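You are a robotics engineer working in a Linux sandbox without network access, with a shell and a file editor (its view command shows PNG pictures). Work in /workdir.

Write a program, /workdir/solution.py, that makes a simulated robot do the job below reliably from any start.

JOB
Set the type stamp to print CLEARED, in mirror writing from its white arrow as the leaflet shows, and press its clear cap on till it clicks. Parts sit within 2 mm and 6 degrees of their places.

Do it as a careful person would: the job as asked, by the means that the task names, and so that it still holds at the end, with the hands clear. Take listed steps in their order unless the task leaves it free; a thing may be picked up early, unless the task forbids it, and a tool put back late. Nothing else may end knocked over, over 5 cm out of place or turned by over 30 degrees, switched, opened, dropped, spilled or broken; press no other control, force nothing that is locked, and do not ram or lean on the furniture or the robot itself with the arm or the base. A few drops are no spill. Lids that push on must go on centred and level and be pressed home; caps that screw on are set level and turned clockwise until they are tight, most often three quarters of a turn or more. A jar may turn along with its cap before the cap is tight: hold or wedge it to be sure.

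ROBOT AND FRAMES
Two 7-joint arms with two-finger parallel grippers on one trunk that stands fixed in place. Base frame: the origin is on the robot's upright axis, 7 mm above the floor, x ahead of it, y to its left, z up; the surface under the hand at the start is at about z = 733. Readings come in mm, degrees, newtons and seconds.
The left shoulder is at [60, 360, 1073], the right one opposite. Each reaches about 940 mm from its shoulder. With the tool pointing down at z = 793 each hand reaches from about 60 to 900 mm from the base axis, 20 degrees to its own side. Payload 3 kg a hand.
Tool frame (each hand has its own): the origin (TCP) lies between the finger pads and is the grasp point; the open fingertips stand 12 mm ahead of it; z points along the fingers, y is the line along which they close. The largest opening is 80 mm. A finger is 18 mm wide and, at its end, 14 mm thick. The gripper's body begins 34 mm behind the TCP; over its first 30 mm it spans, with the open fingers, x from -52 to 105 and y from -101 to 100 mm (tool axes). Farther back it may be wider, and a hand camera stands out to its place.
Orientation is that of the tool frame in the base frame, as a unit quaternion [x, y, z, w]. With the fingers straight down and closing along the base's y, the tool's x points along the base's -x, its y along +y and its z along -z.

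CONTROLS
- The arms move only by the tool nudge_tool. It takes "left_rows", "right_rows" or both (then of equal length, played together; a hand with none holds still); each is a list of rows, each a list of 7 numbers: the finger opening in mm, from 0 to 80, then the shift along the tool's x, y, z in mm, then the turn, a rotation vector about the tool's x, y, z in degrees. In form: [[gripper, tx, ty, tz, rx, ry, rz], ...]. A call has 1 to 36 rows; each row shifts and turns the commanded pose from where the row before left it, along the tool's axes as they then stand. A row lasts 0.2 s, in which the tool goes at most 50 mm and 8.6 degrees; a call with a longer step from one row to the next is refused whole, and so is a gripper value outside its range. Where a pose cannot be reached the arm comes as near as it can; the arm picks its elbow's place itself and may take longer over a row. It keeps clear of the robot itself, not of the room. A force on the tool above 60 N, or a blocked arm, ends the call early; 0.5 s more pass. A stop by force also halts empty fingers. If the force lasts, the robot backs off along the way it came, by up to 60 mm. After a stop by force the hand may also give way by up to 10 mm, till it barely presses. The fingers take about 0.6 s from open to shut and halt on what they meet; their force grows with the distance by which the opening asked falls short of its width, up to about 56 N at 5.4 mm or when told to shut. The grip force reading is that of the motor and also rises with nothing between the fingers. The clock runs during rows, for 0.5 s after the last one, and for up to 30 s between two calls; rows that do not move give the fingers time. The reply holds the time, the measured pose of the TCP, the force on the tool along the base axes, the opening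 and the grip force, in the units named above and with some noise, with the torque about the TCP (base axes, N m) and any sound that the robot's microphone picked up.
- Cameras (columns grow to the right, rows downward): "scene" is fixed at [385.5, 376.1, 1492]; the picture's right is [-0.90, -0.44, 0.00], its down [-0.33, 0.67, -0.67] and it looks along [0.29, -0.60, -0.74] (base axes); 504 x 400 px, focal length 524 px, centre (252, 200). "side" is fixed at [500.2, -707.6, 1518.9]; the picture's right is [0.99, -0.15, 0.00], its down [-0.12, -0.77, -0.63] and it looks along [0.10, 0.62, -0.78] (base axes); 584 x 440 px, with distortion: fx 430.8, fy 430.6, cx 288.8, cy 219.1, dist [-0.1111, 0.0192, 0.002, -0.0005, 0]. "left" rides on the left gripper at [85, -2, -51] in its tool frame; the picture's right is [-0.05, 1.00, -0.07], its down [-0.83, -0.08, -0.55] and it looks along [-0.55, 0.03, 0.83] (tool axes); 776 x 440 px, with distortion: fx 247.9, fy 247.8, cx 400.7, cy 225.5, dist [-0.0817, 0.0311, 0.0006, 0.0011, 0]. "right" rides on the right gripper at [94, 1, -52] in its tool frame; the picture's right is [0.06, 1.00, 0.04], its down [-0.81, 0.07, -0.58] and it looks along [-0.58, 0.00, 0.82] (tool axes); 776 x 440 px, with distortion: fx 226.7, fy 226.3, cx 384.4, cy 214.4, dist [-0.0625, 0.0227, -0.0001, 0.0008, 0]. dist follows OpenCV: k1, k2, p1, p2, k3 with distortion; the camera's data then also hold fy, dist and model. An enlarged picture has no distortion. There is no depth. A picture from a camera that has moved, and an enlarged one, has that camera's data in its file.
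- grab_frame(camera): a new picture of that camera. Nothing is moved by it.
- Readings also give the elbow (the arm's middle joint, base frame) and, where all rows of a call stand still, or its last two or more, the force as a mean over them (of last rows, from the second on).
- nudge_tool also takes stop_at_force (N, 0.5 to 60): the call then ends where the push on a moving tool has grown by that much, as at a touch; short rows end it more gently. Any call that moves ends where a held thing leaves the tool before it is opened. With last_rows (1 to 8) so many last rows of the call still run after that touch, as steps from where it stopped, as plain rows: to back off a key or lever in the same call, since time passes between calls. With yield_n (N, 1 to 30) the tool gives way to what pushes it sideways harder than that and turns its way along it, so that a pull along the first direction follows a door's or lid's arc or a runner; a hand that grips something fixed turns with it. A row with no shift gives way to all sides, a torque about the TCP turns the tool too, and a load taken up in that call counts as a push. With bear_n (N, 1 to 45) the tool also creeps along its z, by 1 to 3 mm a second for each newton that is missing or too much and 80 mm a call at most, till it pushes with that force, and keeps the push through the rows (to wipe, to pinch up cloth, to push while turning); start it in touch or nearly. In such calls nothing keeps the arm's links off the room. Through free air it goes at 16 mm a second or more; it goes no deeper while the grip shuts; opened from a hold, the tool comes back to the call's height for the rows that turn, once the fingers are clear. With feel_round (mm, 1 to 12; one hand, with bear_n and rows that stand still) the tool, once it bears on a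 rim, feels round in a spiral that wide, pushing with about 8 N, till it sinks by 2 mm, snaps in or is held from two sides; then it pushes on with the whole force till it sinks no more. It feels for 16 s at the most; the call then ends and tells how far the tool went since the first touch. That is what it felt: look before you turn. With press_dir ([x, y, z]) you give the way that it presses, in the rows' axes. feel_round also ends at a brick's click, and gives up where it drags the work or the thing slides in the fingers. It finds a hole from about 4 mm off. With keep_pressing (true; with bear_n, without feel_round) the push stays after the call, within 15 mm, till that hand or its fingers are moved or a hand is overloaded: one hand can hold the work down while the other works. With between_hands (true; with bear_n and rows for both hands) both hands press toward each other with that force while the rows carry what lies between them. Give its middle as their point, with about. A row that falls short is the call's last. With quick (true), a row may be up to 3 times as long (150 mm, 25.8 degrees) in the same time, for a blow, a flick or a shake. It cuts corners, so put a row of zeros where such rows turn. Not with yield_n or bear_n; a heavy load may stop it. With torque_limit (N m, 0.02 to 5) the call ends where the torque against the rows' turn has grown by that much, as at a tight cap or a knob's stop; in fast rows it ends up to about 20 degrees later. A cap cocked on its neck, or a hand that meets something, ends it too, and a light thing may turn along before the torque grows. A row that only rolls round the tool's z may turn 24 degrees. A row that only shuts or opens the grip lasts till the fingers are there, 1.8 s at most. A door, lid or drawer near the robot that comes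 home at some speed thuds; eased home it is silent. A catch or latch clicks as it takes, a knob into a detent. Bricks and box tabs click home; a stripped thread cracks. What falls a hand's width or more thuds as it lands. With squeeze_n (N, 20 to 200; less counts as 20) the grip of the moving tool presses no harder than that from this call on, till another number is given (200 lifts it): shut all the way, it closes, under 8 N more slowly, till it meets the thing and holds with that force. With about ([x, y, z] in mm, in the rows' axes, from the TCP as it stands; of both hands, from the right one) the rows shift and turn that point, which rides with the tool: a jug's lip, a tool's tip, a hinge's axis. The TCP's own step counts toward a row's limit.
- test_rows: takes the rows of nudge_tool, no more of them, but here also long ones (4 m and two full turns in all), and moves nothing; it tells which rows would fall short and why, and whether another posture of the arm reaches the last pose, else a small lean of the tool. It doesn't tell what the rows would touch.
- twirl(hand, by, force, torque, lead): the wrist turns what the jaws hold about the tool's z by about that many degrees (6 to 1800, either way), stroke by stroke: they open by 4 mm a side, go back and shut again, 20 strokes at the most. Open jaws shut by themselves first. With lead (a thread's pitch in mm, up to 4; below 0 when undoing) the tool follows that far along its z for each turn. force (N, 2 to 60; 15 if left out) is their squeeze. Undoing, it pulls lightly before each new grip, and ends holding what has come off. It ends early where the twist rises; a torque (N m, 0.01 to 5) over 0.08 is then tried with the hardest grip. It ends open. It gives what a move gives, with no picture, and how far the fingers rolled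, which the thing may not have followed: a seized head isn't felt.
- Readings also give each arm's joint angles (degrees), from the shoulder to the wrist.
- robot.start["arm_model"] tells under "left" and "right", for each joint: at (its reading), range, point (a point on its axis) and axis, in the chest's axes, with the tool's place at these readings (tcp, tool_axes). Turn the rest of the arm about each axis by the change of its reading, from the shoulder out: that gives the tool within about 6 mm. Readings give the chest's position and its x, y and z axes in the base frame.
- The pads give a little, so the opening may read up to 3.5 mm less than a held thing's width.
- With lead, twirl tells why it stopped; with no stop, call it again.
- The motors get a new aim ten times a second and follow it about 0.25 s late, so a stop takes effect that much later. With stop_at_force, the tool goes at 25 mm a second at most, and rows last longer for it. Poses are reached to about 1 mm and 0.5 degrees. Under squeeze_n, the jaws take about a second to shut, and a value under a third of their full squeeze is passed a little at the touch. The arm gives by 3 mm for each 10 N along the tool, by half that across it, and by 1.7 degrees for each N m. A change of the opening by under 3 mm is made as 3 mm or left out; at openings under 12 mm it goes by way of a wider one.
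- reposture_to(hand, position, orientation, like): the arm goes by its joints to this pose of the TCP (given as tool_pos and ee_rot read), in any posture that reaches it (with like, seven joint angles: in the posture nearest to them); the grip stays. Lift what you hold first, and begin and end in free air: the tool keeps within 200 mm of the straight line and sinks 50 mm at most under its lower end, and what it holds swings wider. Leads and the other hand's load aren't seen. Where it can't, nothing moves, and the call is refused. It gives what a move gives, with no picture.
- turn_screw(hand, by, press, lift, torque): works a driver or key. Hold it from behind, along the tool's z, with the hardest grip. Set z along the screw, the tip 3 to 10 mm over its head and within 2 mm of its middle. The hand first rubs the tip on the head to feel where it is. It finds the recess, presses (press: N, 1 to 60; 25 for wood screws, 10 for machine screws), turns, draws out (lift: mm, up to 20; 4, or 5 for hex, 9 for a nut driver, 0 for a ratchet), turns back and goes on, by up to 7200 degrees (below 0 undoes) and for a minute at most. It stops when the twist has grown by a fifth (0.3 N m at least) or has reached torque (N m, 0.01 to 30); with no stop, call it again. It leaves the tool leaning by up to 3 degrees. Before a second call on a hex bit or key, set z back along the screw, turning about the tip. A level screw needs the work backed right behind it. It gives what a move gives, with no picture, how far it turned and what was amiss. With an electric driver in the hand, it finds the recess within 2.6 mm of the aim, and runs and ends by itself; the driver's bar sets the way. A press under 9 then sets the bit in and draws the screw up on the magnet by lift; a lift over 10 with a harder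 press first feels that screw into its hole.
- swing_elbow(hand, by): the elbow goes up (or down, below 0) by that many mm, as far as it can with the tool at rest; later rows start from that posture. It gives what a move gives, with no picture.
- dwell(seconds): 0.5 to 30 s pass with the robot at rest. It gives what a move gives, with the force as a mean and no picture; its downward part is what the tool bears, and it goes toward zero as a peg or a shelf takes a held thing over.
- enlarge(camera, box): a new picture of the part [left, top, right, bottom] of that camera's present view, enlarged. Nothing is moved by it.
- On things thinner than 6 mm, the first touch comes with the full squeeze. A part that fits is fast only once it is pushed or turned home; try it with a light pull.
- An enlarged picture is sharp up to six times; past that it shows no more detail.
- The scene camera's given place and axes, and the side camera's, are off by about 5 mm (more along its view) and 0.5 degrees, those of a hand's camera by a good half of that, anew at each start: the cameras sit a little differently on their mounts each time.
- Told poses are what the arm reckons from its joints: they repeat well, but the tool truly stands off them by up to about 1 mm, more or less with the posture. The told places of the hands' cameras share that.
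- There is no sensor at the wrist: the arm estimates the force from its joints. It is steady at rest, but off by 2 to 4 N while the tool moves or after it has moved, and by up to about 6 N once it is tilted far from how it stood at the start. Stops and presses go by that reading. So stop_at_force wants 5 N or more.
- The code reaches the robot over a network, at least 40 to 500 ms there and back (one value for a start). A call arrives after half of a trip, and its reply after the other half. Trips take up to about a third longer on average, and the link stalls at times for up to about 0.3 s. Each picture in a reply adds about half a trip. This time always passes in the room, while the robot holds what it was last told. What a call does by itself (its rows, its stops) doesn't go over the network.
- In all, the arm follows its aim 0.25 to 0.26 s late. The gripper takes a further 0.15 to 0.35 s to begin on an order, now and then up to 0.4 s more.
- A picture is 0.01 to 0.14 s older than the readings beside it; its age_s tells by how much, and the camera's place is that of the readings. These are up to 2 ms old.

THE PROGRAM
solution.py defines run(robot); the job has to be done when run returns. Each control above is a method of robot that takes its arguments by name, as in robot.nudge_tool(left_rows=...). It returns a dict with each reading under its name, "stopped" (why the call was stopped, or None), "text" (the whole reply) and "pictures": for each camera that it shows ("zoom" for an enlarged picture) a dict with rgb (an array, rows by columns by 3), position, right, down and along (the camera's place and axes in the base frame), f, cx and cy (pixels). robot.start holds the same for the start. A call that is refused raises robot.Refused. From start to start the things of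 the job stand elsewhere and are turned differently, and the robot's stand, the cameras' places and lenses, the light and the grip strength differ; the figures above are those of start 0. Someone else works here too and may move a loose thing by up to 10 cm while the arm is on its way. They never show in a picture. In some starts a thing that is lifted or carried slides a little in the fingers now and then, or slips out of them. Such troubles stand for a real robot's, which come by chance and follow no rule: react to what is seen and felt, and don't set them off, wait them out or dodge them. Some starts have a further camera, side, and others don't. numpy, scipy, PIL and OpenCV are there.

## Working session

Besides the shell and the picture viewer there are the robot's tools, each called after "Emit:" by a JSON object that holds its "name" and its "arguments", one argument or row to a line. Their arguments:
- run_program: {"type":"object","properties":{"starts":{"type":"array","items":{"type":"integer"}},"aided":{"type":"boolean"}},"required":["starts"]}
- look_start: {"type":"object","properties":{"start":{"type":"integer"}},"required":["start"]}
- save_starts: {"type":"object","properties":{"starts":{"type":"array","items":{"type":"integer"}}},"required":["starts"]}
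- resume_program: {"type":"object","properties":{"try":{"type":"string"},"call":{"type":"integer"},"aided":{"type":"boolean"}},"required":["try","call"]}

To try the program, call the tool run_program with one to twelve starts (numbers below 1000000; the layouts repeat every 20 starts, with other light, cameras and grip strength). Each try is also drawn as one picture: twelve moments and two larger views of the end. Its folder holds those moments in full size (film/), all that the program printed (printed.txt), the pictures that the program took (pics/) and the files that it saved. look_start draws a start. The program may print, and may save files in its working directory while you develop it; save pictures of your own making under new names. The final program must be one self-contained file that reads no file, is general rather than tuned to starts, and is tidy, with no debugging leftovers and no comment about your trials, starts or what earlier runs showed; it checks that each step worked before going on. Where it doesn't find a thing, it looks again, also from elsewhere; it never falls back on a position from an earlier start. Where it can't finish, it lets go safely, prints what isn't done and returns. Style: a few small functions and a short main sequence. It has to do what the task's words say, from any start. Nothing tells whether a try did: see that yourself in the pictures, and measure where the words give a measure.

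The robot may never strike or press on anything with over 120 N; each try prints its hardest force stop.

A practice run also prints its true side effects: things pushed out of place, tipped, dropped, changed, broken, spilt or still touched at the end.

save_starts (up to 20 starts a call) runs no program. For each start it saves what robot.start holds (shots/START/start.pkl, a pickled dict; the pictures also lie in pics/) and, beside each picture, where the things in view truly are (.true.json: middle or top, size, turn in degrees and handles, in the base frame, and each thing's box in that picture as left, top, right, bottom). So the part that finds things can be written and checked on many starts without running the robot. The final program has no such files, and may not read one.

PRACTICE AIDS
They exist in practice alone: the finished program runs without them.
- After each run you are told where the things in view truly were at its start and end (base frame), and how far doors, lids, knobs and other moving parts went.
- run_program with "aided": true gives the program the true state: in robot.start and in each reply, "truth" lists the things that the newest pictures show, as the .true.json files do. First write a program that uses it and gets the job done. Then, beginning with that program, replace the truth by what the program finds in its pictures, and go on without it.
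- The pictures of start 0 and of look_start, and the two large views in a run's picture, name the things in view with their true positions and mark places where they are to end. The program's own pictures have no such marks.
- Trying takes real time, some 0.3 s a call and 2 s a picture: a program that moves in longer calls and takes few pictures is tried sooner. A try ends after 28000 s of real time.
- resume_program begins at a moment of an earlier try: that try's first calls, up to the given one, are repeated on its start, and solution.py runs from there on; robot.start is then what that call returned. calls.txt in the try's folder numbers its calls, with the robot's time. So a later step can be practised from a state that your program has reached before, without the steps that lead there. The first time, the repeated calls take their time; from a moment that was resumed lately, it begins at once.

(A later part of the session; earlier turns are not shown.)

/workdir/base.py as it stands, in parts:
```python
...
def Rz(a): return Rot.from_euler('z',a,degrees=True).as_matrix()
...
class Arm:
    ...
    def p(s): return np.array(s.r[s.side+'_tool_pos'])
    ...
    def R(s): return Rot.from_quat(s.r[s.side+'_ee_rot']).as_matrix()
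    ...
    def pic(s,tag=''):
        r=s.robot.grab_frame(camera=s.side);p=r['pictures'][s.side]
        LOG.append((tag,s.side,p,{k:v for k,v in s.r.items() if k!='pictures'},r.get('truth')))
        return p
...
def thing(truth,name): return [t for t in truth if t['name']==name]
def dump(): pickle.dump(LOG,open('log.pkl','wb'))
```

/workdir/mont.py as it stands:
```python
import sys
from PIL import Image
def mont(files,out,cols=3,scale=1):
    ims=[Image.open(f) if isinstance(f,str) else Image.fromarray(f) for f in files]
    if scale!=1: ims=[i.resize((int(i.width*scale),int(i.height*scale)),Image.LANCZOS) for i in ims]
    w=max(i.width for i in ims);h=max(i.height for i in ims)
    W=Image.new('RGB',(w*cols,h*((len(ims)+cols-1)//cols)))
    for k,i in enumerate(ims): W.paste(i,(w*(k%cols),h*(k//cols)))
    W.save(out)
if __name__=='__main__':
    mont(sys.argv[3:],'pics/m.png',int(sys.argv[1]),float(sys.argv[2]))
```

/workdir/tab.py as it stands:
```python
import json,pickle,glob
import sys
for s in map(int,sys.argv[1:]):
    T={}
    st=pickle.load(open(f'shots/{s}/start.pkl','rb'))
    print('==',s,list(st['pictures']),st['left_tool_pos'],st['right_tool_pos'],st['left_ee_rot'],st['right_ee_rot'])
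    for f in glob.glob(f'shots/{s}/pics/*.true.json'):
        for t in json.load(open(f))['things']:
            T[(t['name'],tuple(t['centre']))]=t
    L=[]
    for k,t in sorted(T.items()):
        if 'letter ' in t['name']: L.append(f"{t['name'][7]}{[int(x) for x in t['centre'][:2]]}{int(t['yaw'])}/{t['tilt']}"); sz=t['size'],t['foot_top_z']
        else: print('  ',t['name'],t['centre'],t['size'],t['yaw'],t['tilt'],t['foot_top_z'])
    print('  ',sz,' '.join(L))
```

Emit:
{"name": "run_program", "arguments": {
  "starts": [1,13],
  "aided": true
}}

```text
start 1: the program ran to its end; ended at 192 s after 164 calls; force stops 0; side effects: none; picture: runs/004_start1/film.png
truly, at the start (base frame, mm): stamp holder middle [612.0, -21.0, 755.0], turned 53.0 degrees; letter c block middle [657.0, 158.0, 756.0], turned 143.0 degrees; letter l block middle [615.0, 184.0, 756.0], turned -43.0 degrees; letter e block middle [557.0, 198.0, 756.0], turned 99.0 degrees; letter a block middle [604.0, 149.0, 756.0], turned 143.0 degrees; letter r block middle [564.0, 127.0, 756.0], turned 38.0 degrees; letter e block middle [640.0, 246.0, 756.0], turned 99.0 degrees; letter d block middle [525.0, 223.0, 756.0], turned -39.0 degrees; stamp cap middle [616.0, -181.0, 758.0], turned 87.0 degrees; cap tray middle [609.0, -191.0, 746.0], turned -83.0 degrees; letter p block middle [599.0, 242.0, 756.0], turned -82.0 degrees; type stamp leaflet middle [868.0, -70.0, 873.0], turned -99.0 degrees; type tray middle [603.0, 192.0, 746.0], turned -85.0 degrees; letter b block middle [654.0, 196.0, 756.0], turned -88.0 degrees
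truly, at the end (base frame, mm): stamp holder middle [612.0, -21.0, 755.0], turned 53.0 degrees; letter c block middle [657.0, 158.0, 756.0], turned 143.0 degrees; letter l block middle [615.0, 184.0, 756.0], turned -43.0 degrees; letter e block middle [557.0, 198.0, 756.0], turned 99.0 degrees; letter a block middle [604.0, 149.0, 756.0], turned 143.0 degrees; letter r block middle [564.0, 127.0, 756.0], turned 38.0 degrees; letter e block middle [640.0, 246.0, 756.0], turned 99.0 degrees; letter d block middle [525.0, 223.0, 756.0], turned -39.0 degrees; stamp cap middle [616.0, -181.0, 758.0], turned 87.0 degrees; letter p block middle [599.0, 242.0, 756.0], turned -82.0 degrees; type tray middle [603.0, 192.0, 746.0], turned -85.0 degrees; letter b block middle [654.0, 196.0, 756.0], turned -88.0 degrees; cap tray middle [609.0, -191.0, 746.0], turned -83.0 degrees
3, 0.864, 0.0, -0.003] F [0.7, -0.6, -0.8] T [-0.08, 0.07, -0.18] op 79.9 0.0 None None
go err [0.2 0.6 0.3] 0.38 140.8 [695.2, 246.6, 811.3] [-0.003, 1.0, -0.001, 0.001] F [-1.3, -1.1, 0.0] T [0.08, -0.11, -0.04] op 79.9 0.1 None None
go err [ 0.   0.6 -0.1] 0.49 144.1 [640.0, 246.6, 800.9] [-0.503, 0.864, -0.001, -0.002] F [1.1, 0.3, -0.1] T [-0.19, 0.23, -0.07] op 79.9 0.1 None None
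go err [0.1 0.1 0. ] 0.57 149.1 [640.1, 246.1, 801.0] [0.504, 0.864, 0.002, -0.001] F [0.3, -0.3, 1.1] T [-0.15, 0.08, -0.11] op 79.9 0.1 None None
go err [-0.4  0.7  0.5] 0.34 152.4 [579.6, 223.7, 811.5] [-0.002, 1.0, -0.001, 0.002] F [2.0, 0.1, 1.6] T [0.01, 0.23, -0.05] op 79.9 0.1 None None
go err [-0.4 -0.2  0.2] 0.43 155.7 [524.6, 222.8, 801.2] [-0.503, 0.864, 0.0, -0.001] F [1.4, -0.1, 0.5] T [-0.05, 0.24, -0.16] op 79.9 0.0 None None
go err [ 0.4 -0.2 -0.3] 0.49 160.6 [525.4, 222.8, 800.7] [0.503, 0.864, -0.002, -0.001] F [0.7, -1.0, 1.3] T [-0.08, 0.1, 0.0] op 79.9 0.0 None None
go err [-0.4 -0.7  0.8] 0.34 164.2 [653.6, 241.3, 811.8] [-0.002, 1.0, 0.001, 0.002] F [-0.3, -0.8, 0.6] T [-0.05, 0.12, -0.04] op 79.9 0.2 None None
go err [0.3 0.3 0.1] 0.34 167.5 [599.3, 242.3, 801.1] [-0.501, 0.866, -0.002, 0.002] F [1.2, -1.3, 1.1] T [0.01, 0.17, -0.14] op 79.9 0.1 None None
go err [ 0.   0.6 -0.3] 0.58 172.2 [599.0, 242.6, 800.7] [0.499, 0.866, -0.003, -0.004] F [1.5, -0.3, 1.0] T [0.1, 0.33, 0.01] op 79.9 0.1 None None
go err [-0.1  0.3 -0.6] 0.26 175.5 [708.9, 196.3, 810.4] [0.001, 1.0, 0.0, -0.002] F [0.1, 0.4, 1.3] T [-0.15, 0.11, -0.03] op 79.9 0.0 None None
go err [ 0.3 -1.   0.3] 0.63 178.9 [654.3, 195.0, 801.3] [-0.504, 0.864, -0.003, 0.001] F [0.7, -0.2, 0.9] T [0.07, -0.01, -0.09] op 79.9 0.2 None None
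go err [-0.4  0.7  0.6] 0.52 183.9 [653.6, 196.7, 801.6] [0.499, 0.866, 0.004, 0.002] F [1.0, -1.2, 0.4] T [-0.04, 0.27, -0.12] op 79.9 0.1 None None
go err [0.3 0.3 0.9] 0.34 187.3 [480.3, 200.3, 801.9] [-0.003, 1.0, 0.0, 0.0] F [1.8, 0.4, 0.6] T [-0.06, 0.32, -0.02] op 79.9 0.0 None None
jaws 188.0 [480.5, 200.0, 801.9] [0.0, 1.0, 0.0, -0.001] F [1.3, -0.1, 0.5] T [0.08, 0.25, -0.03] op 79.9 0.1 None None
jaws 189.5 [480.5, 200.0, 801.9] [0.0, 1.0, 0.0, -0.001] F [1.3, -0.1, 0.5] T [0.07, 0.25, -0.03] op 40.0 0.0 None None
jaws 190.8 [480.5, 200.0, 801.9] [0.0, 1.0, 0.0, -0.001] F [1.3, -0.1, 0.5] T [0.07, 0.25, -0.03] op 18.1 0.1 None None
jaws 192.0 [480.5, 200.0, 801.9] [0.0, 1.0, 0.0, -0.001] F [1.4, -0.1, 0.5] T [0.07, 0.24, -0.03] op 0.0 42.3 None None

start 13: the program ran to its end; ended at 251 s after 164 calls; force stops 0; side effects: none; picture: runs/004_start13/film.png
truly, at the start (base frame, mm): stamp holder middle [566.0, 54.0, 754.0], turned 146.0 degrees; letter c block middle [599.0, 248.0, 755.0], turned 145.0 degrees; letter l block middle [648.0, 192.0, 755.0], turned 13.0 degrees; letter e block middle [548.0, 306.0, 755.0], turned -78.0 degrees; letter a block middle [551.0, 249.0, 755.0], turned -16.0 degrees; letter r block middle [603.0, 180.0, 755.0], turned 25.0 degrees; letter e block middle [537.0, 194.0, 755.0], turned -79.0 degrees; letter d block middle [669.0, 254.0, 755.0], turned 115.0 degrees; stamp cap middle [555.0, -146.0, 758.0], turned 105.0 degrees; cap tray middle [566.0, -129.0, 744.0], turned -88.0 degrees; type stamp leaflet middle [807.0, -6.0, 871.0], turned -93.0 degrees; letter p block middle [610.0, 279.0, 755.0], turned -97.0 degrees; letter b block middle [648.0, 226.0, 755.0], turned -103.0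 degrees; type tray middle [603.0, 234.0, 744.0], turned -100.0 degrees
truly, at the end (base frame, mm): stamp holder middle [566.0, 54.0, 754.0], turned 146.0 degrees; letter c block middle [599.0, 248.0, 755.0], turned 145.0 degrees; letter l block middle [648.0, 192.0, 755.0], turned 13.0 degrees; letter e block middle [548.0, 306.0, 755.0], turned -78.0 degrees; letter a block middle [551.0, 249.0, 755.0], turned -16.0 degrees; letter r block middle [603.0, 180.0, 755.0], turned 25.0 degrees; letter e block middle [537.0, 194.0, 755.0], turned -79.0 degrees; letter d block middle [669.0, 254.0, 755.0], turned 115.0 degrees; stamp cap middle [555.0, -146.0, 758.0], turned 105.0 degrees; type tray middle [603.0, 234.0, 744.0], turned -100.0 degrees; letter p block middle [610.0, 279.0, 755.0], turned -97.0 degrees; letter b block middle [648.0, 226.0, 755.0], turned -103.0 degrees; cap tray middle [566.0, -129.0, 744.0], turned -88.0 degrees; type stamp leaflet middle [807.0, -6.0, 871.0], turned -93.0 degrees
 0.866, 0.004, -0.002] F [0.1, -1.5, 0.1] T [0.06, 0.07, -0.11] op 80.1 0.0 None None
go err [-0.5 -0.5  0.1] 0.47 183.1 [591.5, 193.5, 808.1] [-0.001, 1.0, -0.004, 0.0] F [0.6, -0.9, 0.5] T [0.08, -0.01, -0.08] op 80.1 0.0 None None
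go err [-0.3  0.9 -0.1] 0.53 187.5 [536.7, 194.9, 797.9] [-0.504, 0.864, 0.001, 0.0] F [0.7, -0.2, 0.9] T [0.01, -0.03, -0.04] op 80.1 0.1 None None
go err [-0.2  0.3  0.1] 0.23 193.6 [536.8, 194.3, 798.1] [0.501, 0.865, 0.001, -0.001] F [0.7, -1.1, 0.9] T [0.11, 0.05, -0.01] op 80.1 0.0 None None
go err [ 0.5 -0.2  1.1] 0.34 198.0 [724.5, 253.8, 809.1] [-0.002, 1.0, -0.001, -0.002] F [-0.4, -0.9, 0.4] T [-0.11, -0.05, -0.08] op 80.1 0.0 None None
go err [-0.1  0.3 -0.1] 0.44 202.4 [668.9, 254.3, 797.9] [-0.501, 0.865, -0.003, 0.002] F [0.7, 0.3, 1.2] T [-0.03, 0.09, -0.08] op 80.1 0.0 None None
go err [ 0.2 -0.1  0.1] 0.51 208.4 [669.2, 253.9, 798.1] [0.5, 0.866, 0.004, -0.002] F [-0.1, -0.3, -0.3] T [0.15, -0.13, 0.0] op 80.1 0.1 None None
go err [-0.2 -0.3  0.4] 0.20 212.8 [664.8, 278.7, 808.4] [0.001, 1.0, -0.001, -0.001] F [0.1, -0.5, 0.1] T [0.16, -0.07, -0.15] op 80.1 0.0 None None
go err [ 0.   0.1 -0.2] 0.30 217.2 [610.0, 279.1, 797.8] [-0.502, 0.865, -0.001, 0.001] F [0.2, 0.2, 0.1] T [0.05, 0.07, -0.04] op 80.1 0.0 None None
go err [ 0.4 -0.2 -0.8] 0.38 223.4 [610.4, 278.8, 797.2] [0.501, 0.866, 0.003, 0.001] F [0.6, -1.1, 0.6] T [0.12, 0.0, -0.12] op 80.1 0.0 None None
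go err [-0.2  0.3  0.2] 0.36 228.0 [702.8, 226.3, 808.2] [-0.003, 1.0, 0.0, -0.001] F [0.1, 0.4, 0.2] T [0.0, 0.03, 0.03] op 80.1 0.1 None None
go err [ 0.2  0.3 -0.3] 0.22 232.6 [648.2, 226.3, 797.7] [-0.499, 0.867, -0.001, -0.001] F [0.9, -1.3, 0.4] T [0.13, 0.05, -0.07] op 80.1 0.0 None None
go err [ 1.   1.1 -0.5] 0.26 238.4 [649.0, 227.1, 797.5] [0.5, 0.866, -0.001, -0.002] F [0.4, 0.7, 1.4] T [0.01, -0.02, -0.05] op 80.1 0.1 None None
go err [0.  0.9 0.5] 0.50 242.8 [480.0, 200.9, 798.5] [-0.003, 1.0, -0.001, 0.003] F [0.6, -0.1, -0.8] T [0.2, 0.1, -0.08] op 80.1 0.1 None None
jaws 243.9 [479.9, 200.6, 798.3] [0.0, 1.0, 0.0, 0.002] F [-0.3, 0.4, 0.4] T [0.07, 0.01, -0.08] op 80.1 0.2 None None
jaws 246.1 [480.0, 200.6, 798.3] [0.0, 1.0, 0.0, 0.002] F [-0.3, 0.4, 0.4] T [0.07, 0.01, -0.08] op 39.9 0.1 None None
jaws 248.2 [480.0, 200.6, 798.4] [0.0, 1.0, 0.0, 0.002] F [-0.2, 0.4, 0.4] T [0.07, 0.01, -0.08] op 17.8 0.1 None None
jaws 250.2 [480.0, 200.6, 798.3] [0.0, 1.0, 0.0, 0.002] F [-0.3, 0.3, 0.4] T [0.07, 0.01, -0.09] op 0.0 22.8 None None
```

Emit:
{"name": "save_starts", "arguments": {
  "starts": [20,21,22,41]
}}

```text
shots/20: start.pkl, pics/000_scene.true.json, pics/000_right.true.json, pics/000_left.true.json, pics/000_side.true.json
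shots/21: start.pkl, pics/000_scene.true.json, pics/000_right.true.json, pics/000_left.true.json, pics/000_side.true.json
shots/22: start.pkl, pics/000_scene.true.json, pics/000_right.true.json, pics/000_left.true.json, pics/000_side.true.json
shots/41: start.pkl, pics/000_scene.true.json, pics/000_right.true.json, pics/000_left.true.json, pics/000_side.true.json
```

```bash
cd /workdir; sed -i 's/for s in range(20)/import sys\nfor s in map(int,sys.argv[1:])/' tab.py; python3 tab.py 20 21 22 41
```

```text
== 20 ['scene', 'right', 'left', 'side'] [624.6, 210.3, 1025.4] [569.7, -307.4, 1064.8] [0.0, 1.0, 0.0, 0.0] [0.0, 1.0, 0.0, 0.0]
   cap tray [595.0, -407.0, 738.0] [181.0, 90.0, 10.0] -68.0 0 [733.0, 744.0]
   stamp cap [571.0, -408.0, 751.0] [121.0, 28.0, 27.0] -72.0 0 [737.0, 764.0]
   stamp holder [625.0, -168.0, 747.0] [145.0, 42.0, 28.0] -52.0 0 [733.0, 761.0]
   type stamp leaflet [828.0, -319.0, 866.0] [420.0, 193.0, 265.0] -96.0 0 [733.0, 999.0]
   type tray [636.0, 43.0, 739.0] [171.0, 171.0, 12.0] -105.0 0 [733.0, 745.0]
   ([13.0, 17.0, 23.0], [737.0, 760.0]) a[658, 0]-22/0 b[683, 30]-108/0 c[577, 9]25/0 d[599, 87]178/0 e[631, 64]-95/0 e[702, 97]8/0 l[628, 7]-6/0 p[648, 89]-102/0 r[597, 35]57/0
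== 21 ['scene', 'right', 'left', 'side'] [616.3, 324.7, 1067.6] [582.2, -210.9, 1013.3] [0.0, 1.0, 0.0, 0.0] [0.001, 1.0, 0.0, 0.0]
   cap tray [609.0, -192.0, 746.0] [170.0, 84.0, 10.0] -83.0 0 [741.0, 751.0]
   stamp cap [616.0, -181.0, 758.0] [123.0, 28.0, 28.0] 87.0 0 [745.0, 772.0]
   stamp holder [612.0, -22.0, 755.0] [147.0, 43.0, 28.0] 53.0 0 [741.0, 769.0]
   type stamp leaflet [868.0, -71.0, 873.0] [420.0, 193.0, 265.0] -99.0 0 [741.0, 1006.0]
   type tray [603.0, 191.0, 746.0] [181.0, 181.0, 11.0] -85.0 0 [741.0, 752.0]
   ([14.0, 17.0, 23.0], [745.0, 768.0]) a[604, 149]143/0 b[654, 195]-88/0 c[657, 157]143/0 d[525, 223]-39/0 e[557, 198]99/0 e[640, 245]99/0 l[615, 184]-43/0 p[599, 242]-82/0 r[564, 127]38/0
== 22 ['scene', 'right', 'left', 'side'] [593.4, 256.3, 984.6] [545.9, -189.6, 1012.5] [0.001, 1.0, 0.0, -0.001] [0.001, 1.0, 0.001, -0.001]
   cap tray [755.0, -225.0, 746.0] [173.0, 92.0, 12.0] -87.0 0 [741.0, 752.0]
   stamp cap [752.0, -234.0, 759.0] [121.0, 28.0, 27.0] -99.0 0 [745.0, 772.0]
   stamp holder [717.0, -43.0, 755.0] [145.0, 42.0, 28.0] 19.0 0 [741.0, 768.0]
   type stamp leaflet [940.0, 113.0, 873.0] [420.0, 193.0, 265.0] -85.0 0 [741.0, 1006.0]
   type tray [672.0, 189.0, 746.0] [161.0, 161.0, 10.0] -89.0 0 [741.0, 751.0]
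   ([13.0, 17.0, 23.0], [745.0, 768.0]) a[625, 244]-166/0 b[717, 190]-92/0 c[632, 167]122/0 d[651, 197]-58/0 e[614, 210]152/0 e[716, 256]36/0 l[712, 156]-110/0 p[671, 234]-86/0 r[676, 158]-89/0
== 41 ['scene', 'right', 'left', 'side'] [589.2, 286.6, 1030.6] [572.3, -228.7, 1053.2] [0.0, 1.0, 0.0, 0.0] [0.001, 1.0, 0.0, 0.0]
   cap tray [609.0, -192.0, 746.0] [170.0, 84.0, 10.0] -83.0 0 [741.0, 751.0]
   stamp cap [616.0, -181.0, 758.0] [123.0, 28.0, 28.0] 87.0 0 [745.0, 772.0]
   stamp holder [612.0, -22.0, 755.0] [147.0, 43.0, 28.0] 53.0 0 [741.0, 769.0]
   type stamp leaflet [868.0, -71.0, 873.0] [420.0, 193.0, 265.0] -99.0 0 [741.0, 1006.0]
   type tray [603.0, 191.0, 746.0] [181.0, 181.0, 11.0] -85.0 0 [741.0, 752.0]
   ([14.0, 17.0, 23.0], [745.0, 768.0]) a[604, 149]143/0 b[654, 195]-88/0 c[657, 157]143/0 d[525, 223]-39/0 e[557, 198]99/0 e[640, 245]99/0 l[615, 184]-43/0 p[599, 242]-82/0 r[564, 127]38/0
```

```bash
cd /workdir; cat > vis0.py <<'E'
import numpy as np, cv2, pickle
from scipy.optimize import least_squares
from scipy import ndimage as ni
from base import *
from mont import mont
class View:
    def __init__(s,pic,r=None,side=None):
        s.rgb=pic['rgb'];s.o=np.array(pic['position'],float);s.A=np.array([pic['right'],pic['down'],pic['along']]);s.pic=pic
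        if r is not None:
            s.tp=np.array(r[side+'_tool_pos']);s.tR=Rot.from_quat(r[side+'_ee_rot']).as_matrix();s.open=r[side+'_opening']
    def proj(s,P,cal=np.zeros(6)):
        Q=Rot.from_rotvec(np.radians(cal[3:6])).apply(((P-s.o)@s.A.T-cal[:3]).reshape(-1,3)).reshape(np.shape(P))
        x,y=Q[...,0]/Q[...,2],Q[...,1]/Q[...,2];p=s.pic
        if 'dist' in p:
            k1,k2,p1,p2,k3=p['dist'];r2=x*x+y*y;d=1+k1*r2+k2*r2*r2
            x,y=x*d+2*p1*x*y+p2*(r2+2*x*x),y*d+p1*(r2+2*y*y)+2*p2*x*y
        return np.stack([p['cx']-.5+p['f']*x,p['cy']-.5+p.get('fy',p['f'])*y],-1)
    def rect(s,c,R,w,h,res,cal=np.zeros(6)):
        X,Y=np.meshgrid((np.arange(int(w*res))+.5)/res-w/2,h/2-(np.arange(int(h*res))+.5)/res)
        P=np.stack([X,Y,0*X],-1)@R.T+c
        uv=s.proj(P,cal).astype(np.float32)
        return cv2.remap(s.rgb,uv[...,0],uv[...,1],cv2.INTER_LINEAR)
def load(d):
    return [(t,side,View(p,r,side),T) for t,side,p,r,T in pickle.load(open(f'runs/{d}/log.pkl','rb'))]
E
cat > a1.py <<'E'
from vis0 import *
ims=[]
for d in ['004_start1','004_start13']:
    D=load(d)
    H=[x for x in D if x[0]=='holder']
    for k in (0,3,7):
        t,side,v,T=H[k];h=thing(T,'stamp holder')[0]
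        ims.append(v.rect(np.array([*h['centre'][:2],h['foot_top_z'][1]]),Rz(h['yaw']),180,60,5))
    print({k:x for k,x in v.pic.items() if k!='rgb'})
mont(ims,'pics/m.png',2)
E
python3 a1.py
```

```text
{'position': array([560.7, -27.3, 897.5]), 'right': array([ 0.0263,  0.9979, -0.0592]), 'down': array([0.7954, 0.015 , 0.6058]), 'along': array([ 0.6055, -0.063 , -0.7934]), 'f': 381.3, 'cx': 332.2, 'cy': 365.4, 'age_s': 0.031}
{'position': array([517.1,  56.7, 899.9]), 'right': array([ 0.0814,  0.9967, -0.0017]), 'down': array([ 0.8353, -0.0674,  0.5456]), 'along': array([ 0.5437, -0.0458, -0.838 ]), 'f': 396.3, 'cx': 385.2, 'cy': 339.4, 'age_s': 0.045}
```

View /workdir/pics/m.png

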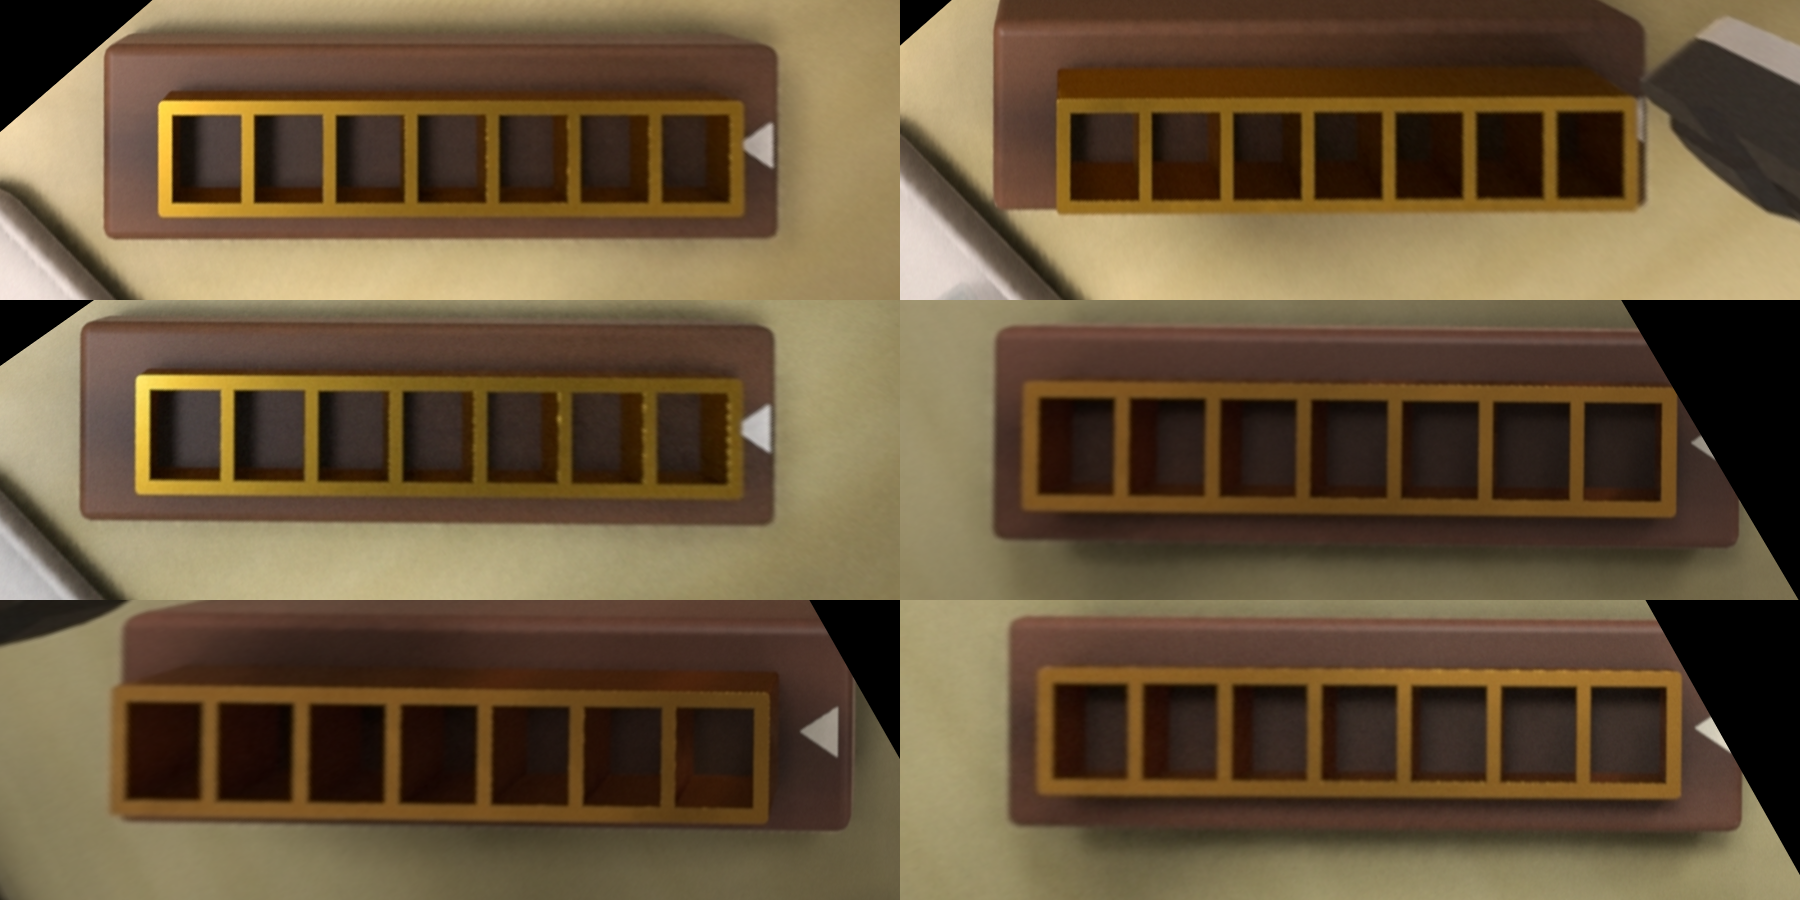

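```bash
cd /workdir; cat >> vis0.py <<'E'
def chop(segs,step):
    out=[];idx=[]
    for k,(a,b) in enumerate(segs):
        n=step
        for i in range(n):
            out.append([a+(b-a)*(0.08+.84*i/n),a+(b-a)*(0.08+.84*(i+1)/n)])
    return np.array(out)
def search(img,uv,reach,signed=True):
    a,b=uv[:,0],uv[:,1];d=b-a;n=np.stack([-d[:,1],d[:,0]],1)/np.linalg.norm(d,axis=1)[:,None]
    t=np.linspace(0,1,11);s=np.arange(-reach-1.5,reach+1.51,.25)
    P=a[:,None,None]+d[:,None,None]*t[None,:,None,None]+n[:,None,None]*s[None,None,:,None]
    ok=(P.min((1,2))>0).all(1)&(P.max((1,2))<[img.shape[1]-1,img.shape[0]-1]).all(1)
    P=P.reshape(-1,len(s),2).astype(np.float32)
    I=cv2.remap(img,P[...,0],P[...,1],cv2.INTER_LINEAR).reshape(len(uv),len(t),len(s),-1).mean(1)
    G=ni.gaussian_filter1d(I,3,axis=1,order=1)*4
    G=G[...,0] if signed else np.linalg.norm(G,axis=-1)
    k=(G*np.exp(-.5*(s/reach)**2))[:,6:-6].argmax(1)+6
    r=np.arange(len(uv))
    for _ in range(4):
        k=np.clip(k+np.where(G[r,k+1]>G[r,k],1,np.where(G[r,k-1]>G[r,k],-1,0)),2,len(s)-3)
    g0,g1,g2=G[r,k-1],G[r,k],G[r,k+1]
    off=s[k]+.25*np.clip(.5*(g0-g2)/(g0-2*g1+g2-1e-9),-1,1)
    return (a+b)/2+n*off[:,None],n,g1*ok
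def rectsegs(cx,cy,w,h,z=0,rev=False):
    c=np.array([[cx-w/2,cy-h/2,z],[cx+w/2,cy-h/2,z],[cx+w/2,cy+h/2,z],[cx-w/2,cy+h/2,z]])
    if rev:c=c[::-1]
    return [np.array([c[i],c[(i+1)%4]]) for i in range(4)]
def draw(v,segs,cal=np.zeros(6),z=1,col=(0,255,0)):
    im=cv2.resize(v.rgb,None,fx=z,fy=z)
    for a,b in (v.proj(np.array(segs),cal)+.5)*z-.5:
        cv2.line(im,tuple((a*16).astype(int)),tuple((b*16).astype(int)),col,1,cv2.LINE_AA,4)
    return im
E
cat > a2.py <<'E'
from vis0 import *
np.set_printoptions(precision=3,suppress=True,linewidth=200)
def model(q):
    p,w,h,L,W=q[4:9]
    S=rectsegs(0,0,L,W,rev=True)
    for i in range(-3,4): S+=rectsegs(i*p,0,w,h)
    return chop(S,2)@Rz(q[3]).T+q[:3]
CAL={}
for d in ['004_start1','004_start13']:
    D=load(d)
    for side in ('right','left'):
        H=[x for x in D if x[0]=='holder' and x[1]==side]
        h=thing(H[0][3],'stamp holder')[0];s=h['size'][0]/150
        q=np.array([*h['centre'][:2],h['foot_top_z'][1],h['yaw'],17*s,14.4*s,18.4*s,122*s,24.3*s])
        V=[x[2] for x in H];I=[np.log(v.rgb[...,:2].astype(np.float32).sum(-1)+20) for v in V]
        M=[]
        for v,im in zip(V,I):
            # per view init by template
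            R=v.rect(q[:3],Rz(q[3]),150,44,3).astype(np.float32)[...,:2].sum(-1)
            X,Y=np.meshgrid((np.arange(390)+.5)/3-65,(np.arange(72)+.5)/3-12)
            t=np.where((abs(Y)<9.2*s)&(abs(X)<60*s)&(abs((X+8.5*s)%(17*s)-8.5*s)<7.2*s),0,1).astype(np.float32)
            m=cv2.matchTemplate(R,t,cv2.TM_CCOEFF_NORMED);j,i=np.unravel_index(m.argmax(),m.shape)
            qq=q.copy();qq[:3]+=Rz(q[3])@[i/3-10,10-j/3,0]
            for reach in (5,3,2):
                m,n,g=search(im,v.proj(model(qq)),reach);ok=g>.05
                f=lambda x:((v.proj(model(np.r_[x,qq[4:]])).mean(1)-m)*n).sum(1)[ok]
                qq[:4]=least_squares(f,qq[:4],loss='cauchy',f_scale=.5).x
            M.append((m,n,ok))
        def f(x):
            return np.concatenate([((v.proj(model(x),x[9:15]).mean(1)-m)*n).sum(1)[ok] for v,(m,n,ok) in zip(V,M)])
        r=least_squares(f,np.r_[q,np.zeros(6)]);r=least_squares(f,r.x,loss='cauchy',f_scale=.3)
        x=r.x
        print(d,side,h['size'],q[:4],x[:4],'dims',x[4:9],x[4:9]/x[4]*17,'cal',x[9:],'med',np.median(abs(r.fun)))
        CAL[d,side]=x
        for v,(m,n,ok) in zip(V,M):
            f=lambda y:((v.proj(model(np.r_[y,x[4:]]),x[9:]).mean(1)-m)*n).sum(1)[ok]
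            r=least_squares(f,x[:4],loss='cauchy',f_scale=.3);print('    ',r.x-x[:4],np.median(abs(r.fun)).round(2),ok.sum())
pickle.dump(CAL,open('cal.pkl','wb'))
E
python3 a2.py
```

```text
004_start1 right [147.0, 43.0, 28.0] [612. -21. 769.  53.] [612.467 -21.695 763.67   53.225] dims [ 16.427  13.667  17.475 118.185  23.526] [ 17.     14.144  18.085 122.309  24.346] cal [-0.429 -3.861  2.366  0.087 -0.427  0.011] med 0.22676331988445333
     [ 0.074  0.277  0.241 -0.029] 0.09 64
     [-0.035  0.06   0.102  0.026] 0.11 64
     [-0.122  0.144  0.313  0.017] 0.2 64
     [ 0.02   0.033  0.035 -0.016] 0.17 62
     [-0.178  0.116 -0.099 -0.038] 0.16 62
     [ 0.099  0.092 -0.245 -0.031] 0.14 64
     [ 0.014 -0.036  0.096 -0.034] 0.11 64
004_start1 left [147.0, 43.0, 28.0] [612. -21. 769.  53.] [612.379 -21.569 756.716  53.007] dims [ 16.444  13.646  17.501 118.339  23.548] [ 17.     14.108  18.093 122.343  24.345] cal [ 1.817 -4.015 15.578 -0.443  0.146  0.476] med 0.2271639040739452
     [0.148 0.215 0.074 0.004] 0.13 63
     [-0.003 -0.003  0.002  0.062] 0.12 64
     [-0.059 -0.034 -0.007 -0.036] 0.2 64
     [ 0.159  0.184 -0.125  0.05 ] 0.18 60
     [ 0.059 -0.146 -0.22  -0.02 ] 0.17 63
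     [ 0.006 -0.045  0.125 -0.015] 0.13 64
     [-0.01   0.008  0.036 -0.03 ] 0.12 64
004_start13 right [159.0, 46.0, 30.0] [566.  54. 769. 146.] [565.837  53.69  781.463 145.492] dims [ 17.81   14.757  18.856 128.153  25.574] [ 17.     14.086  17.999 122.328  24.412] cal [ 0.78   6.011 -7.063  0.147  0.238  0.243] med 0.17540651752296932
     [ 0.013 -0.054  0.098  0.054] 0.12 63
     [-0.074 -0.02  -0.077 -0.021] 0.19 64
     [ 0.043 -0.069 -0.164 -0.004] 0.19 64
     [ 0.037 -0.018 -0.002  0.029] 0.16 62
     [ 0.044  0.002  0.013 -0.012] 0.12 64
     [-0.299  0.152  0.028 -0.077] 0.13 63
     [-0.066  0.026  0.159  0.048] 0.1 64
004_start13 left [159.0, 46.0, 30.0] [566.  54. 769. 146.] [565.687  53.666 759.649 145.69 ] dims [ 17.862  14.751  18.851 128.494  25.744] [ 17.     14.04   17.941 122.294  24.502] cal [ 1.346 -3.249  9.834  0.237 -0.175 -0.001] med 0.24700659909477884
     [ 0.07   0.127 -0.07   0.082] 0.12 64
     [-0.017 -0.017  0.112 -0.024] 0.16 64
     [ 0.051  0.079 -0.321 -0.006] 0.2 64
     [-0.027 -0.074 -0.006  0.073] 0.19 62
     [ 0.002 -0.043  0.136  0.026] 0.11 64
     [-0.057 -0.049  0.126 -0.115] 0.12 63
     [-0.032 -0.104 -0.26   0.054] 0.15 64
```

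```bash
cd /workdir; cat > a3.py <<'E'
from vis0 import *
ims=[]
D=load('004_start13')
F=[x for x in D if x[0]=='finger']
ims=[F[k][2].rgb for k in (4,5,6,7)]
F=[x for x in D if x[0]=='letter r block']
ims+=[F[k][2].rgb for k in (0,2)]
mont(ims,'pics/m.png',2)
E
python3 a3.py
```

```text
(no output)
```

View /workdir/pics/m.png

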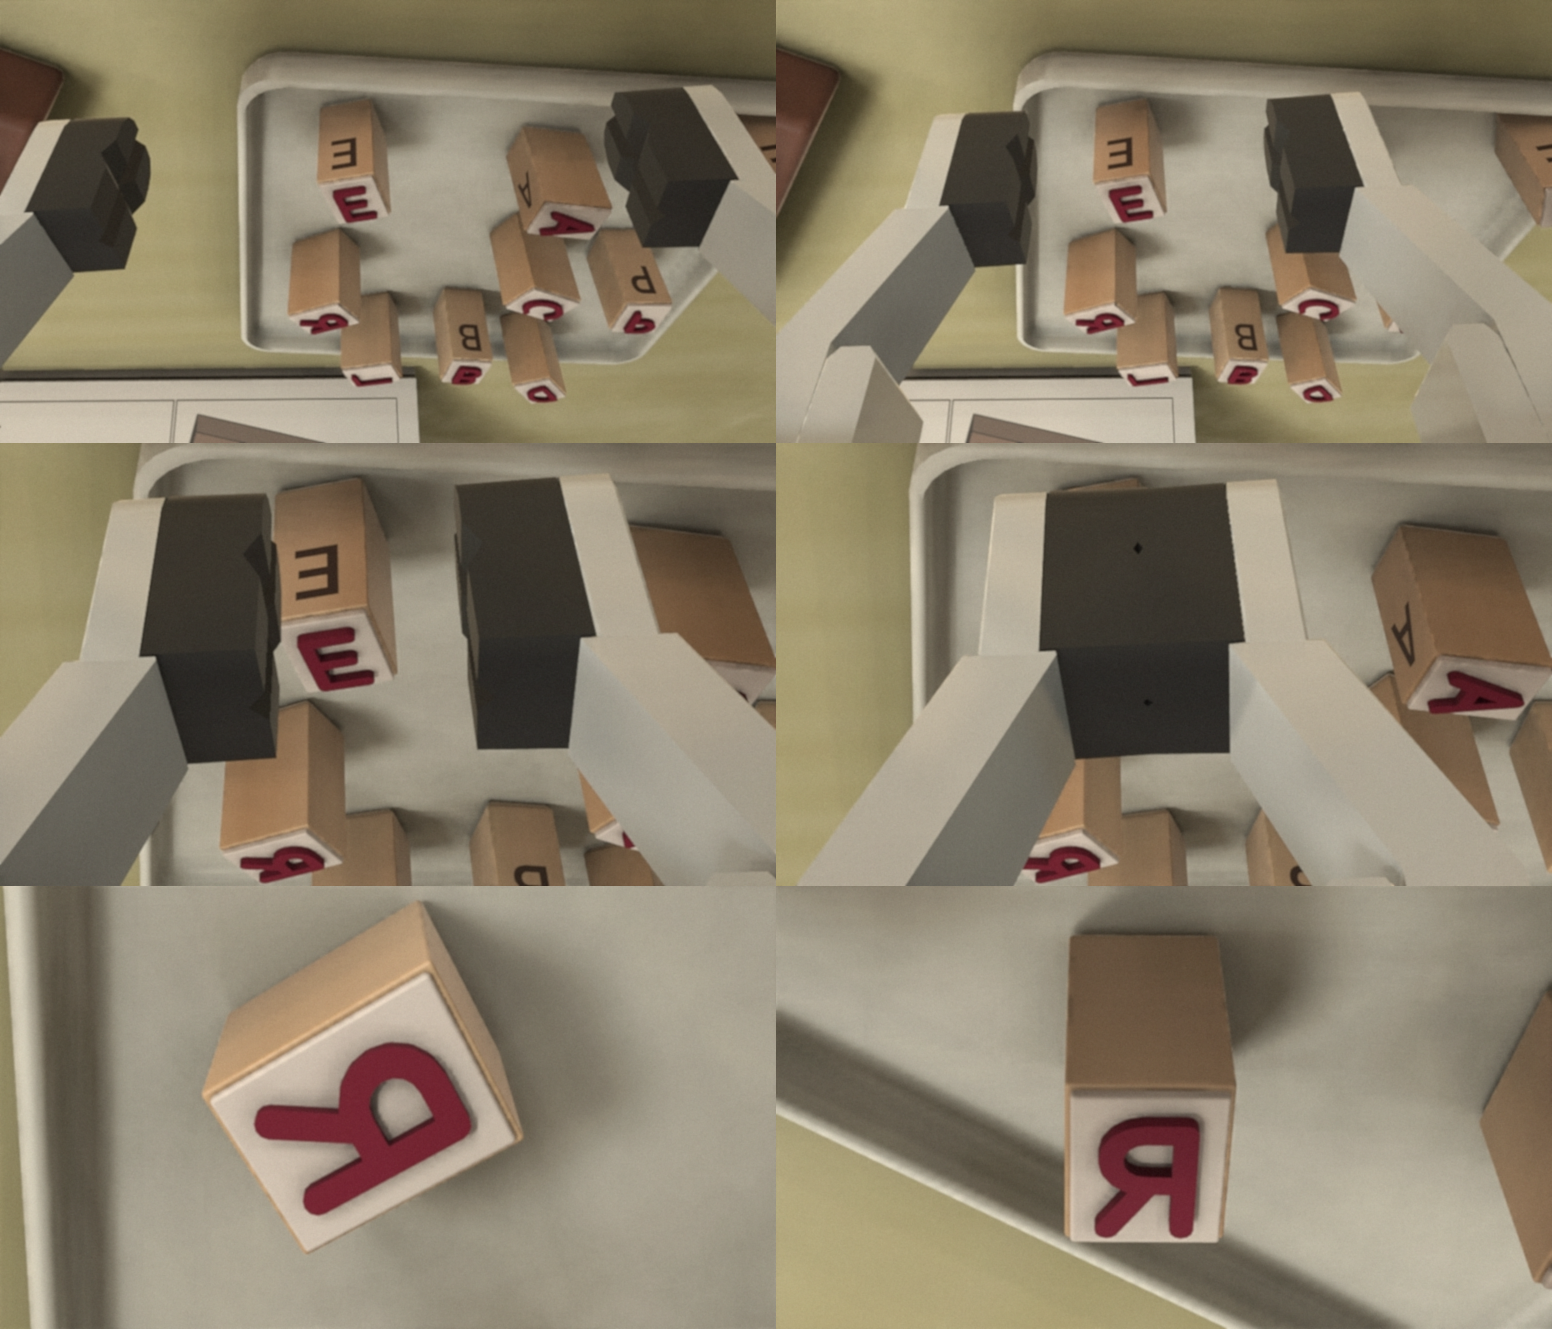

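```bash
cd /workdir; cat > a4.py <<'E'
from vis0 import *
CAL=pickle.load(open('cal.pkl','rb'))
def fixcal(d,side,v,ztrue):
    x=CAL[d,side];c=x[9:].copy();c[:3]+=v.A@[0,0,ztrue-x[2]];return c
if __name__=='__main__':
    ims=[]
    d='004_start13';D=load(d);s=17.83/17
    F=[x for x in D if x[0].startswith('letter')][::3]
    for t,side,v,T in F:
        b=min(thing(T,t),key=lambda b:np.linalg.norm(np.array(b['centre'][:2])-v.tp[:2]+[55,0]))
        cal=fixcal(d,side,v,768.9)
        im=v.rect(np.array([*b['centre'][:2],767.7]),Rz(b['yaw'])*s,18,22,20,cal)
        for k in range(-10,11,2):
            im[220+k*20-1,::4]=255 if k==0 else 0
            if abs(k)<9: im[::4,180+k*20]=255 if k==0 else 0
        ims.append(im)
    mont(ims,'pics/m.png',5)
E
python3 a4.py
```

```text
(no output)
```

View /workdir/pics/m.png

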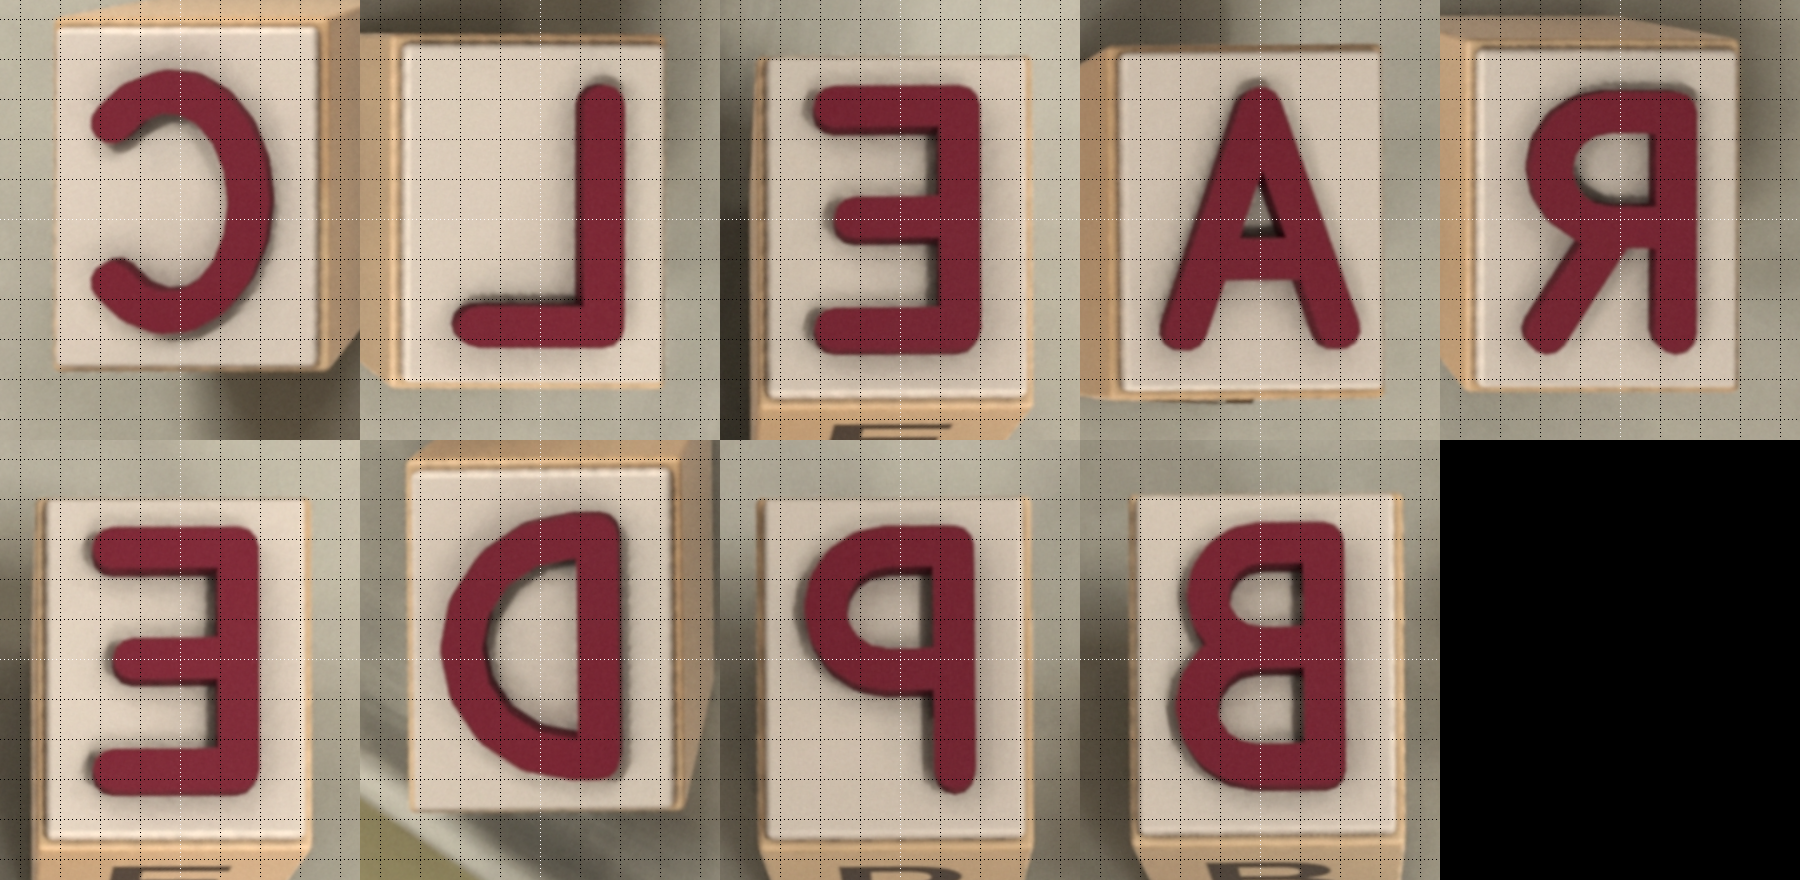

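```bash
cd /workdir; cat > a5.py <<'E'
from a4 import *
np.set_printoptions(precision=3,suppress=True,linewidth=200)
def fmodel(g,op):
    t,ztip,zback=g;S=[]
    for s in (1,-1):
        y0,y1=s*(op/2+2.5),s*(op/2+t)
        E=[[[9,y1,9],[9,y1,-7]],[[9,y0,ztip],[9,y1-s,ztip]],[[-9,y1-s*2,zback],[-9,y0,zback]]]
        S+=[np.array(e[::s],float) for e in E]
    return chop(S,2)[:,::-1]
M=[];ims=[]
for d in ['004_start1','004_start13']:
    D=load(d)
    for side in ('right','left'):
        F=[x[2] for x in D if x[0]=='finger' and x[1]==side]
        cal=fixcal(d,side,F[0],768.9);g=np.array([9,12,-9.])
        for reach in (14,6,3):
            M=[]
            for v in F:
                im=np.log(v.rgb.astype(np.float32).sum(-1)+20)
                m,n,G=search(im,v.proj(fmodel(g,v.open)@v.tR.T+v.tp,cal),reach);M.append((m,n,G>.08))
            c0=fixcal(d,side,F[0],768.9)
            def f(x):
                return np.concatenate([((v.proj(fmodel(x[:3],v.open)@v.tR.T+v.tp,c0+np.r_[x[3],0,x[4],0,0,x[5]]).mean(1)-m)*n).sum(1)[ok] for v,(m,n,ok) in zip(F,M)])
            r=least_squares(f,np.r_[g,0,0,0],loss='cauchy');g=r.x[:3];cal=c0+np.r_[r.x[3],0,r.x[4],0,0,r.x[5]]
        print(d,side,r.x,np.median(abs(r.fun)),len(r.fun))
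    ims+=[draw(v,fmodel(g,v.open)@v.tR.T+v.tp,cal) for v in (F[0],F[2])]
mont(ims,'pics/m.png',2)
E
python3 a5.py
```

```text
004_start1 right [  9.292  10.033 -16.889   0.371   0.098  -0.311] 0.20477451961503157 28
004_start1 left [ 9.313  9.742 -9.905  0.094 -0.337 -0.01 ] 0.21595081525441054 29
004_start13 right [ 9.67   8.958 -9.609 -0.061 -1.394 -0.069] 0.492112761146559 28
004_start13 left [ 9.613  8.486 -3.704  0.231 -0.986 -0.085] 0.3130971142261484 28
```

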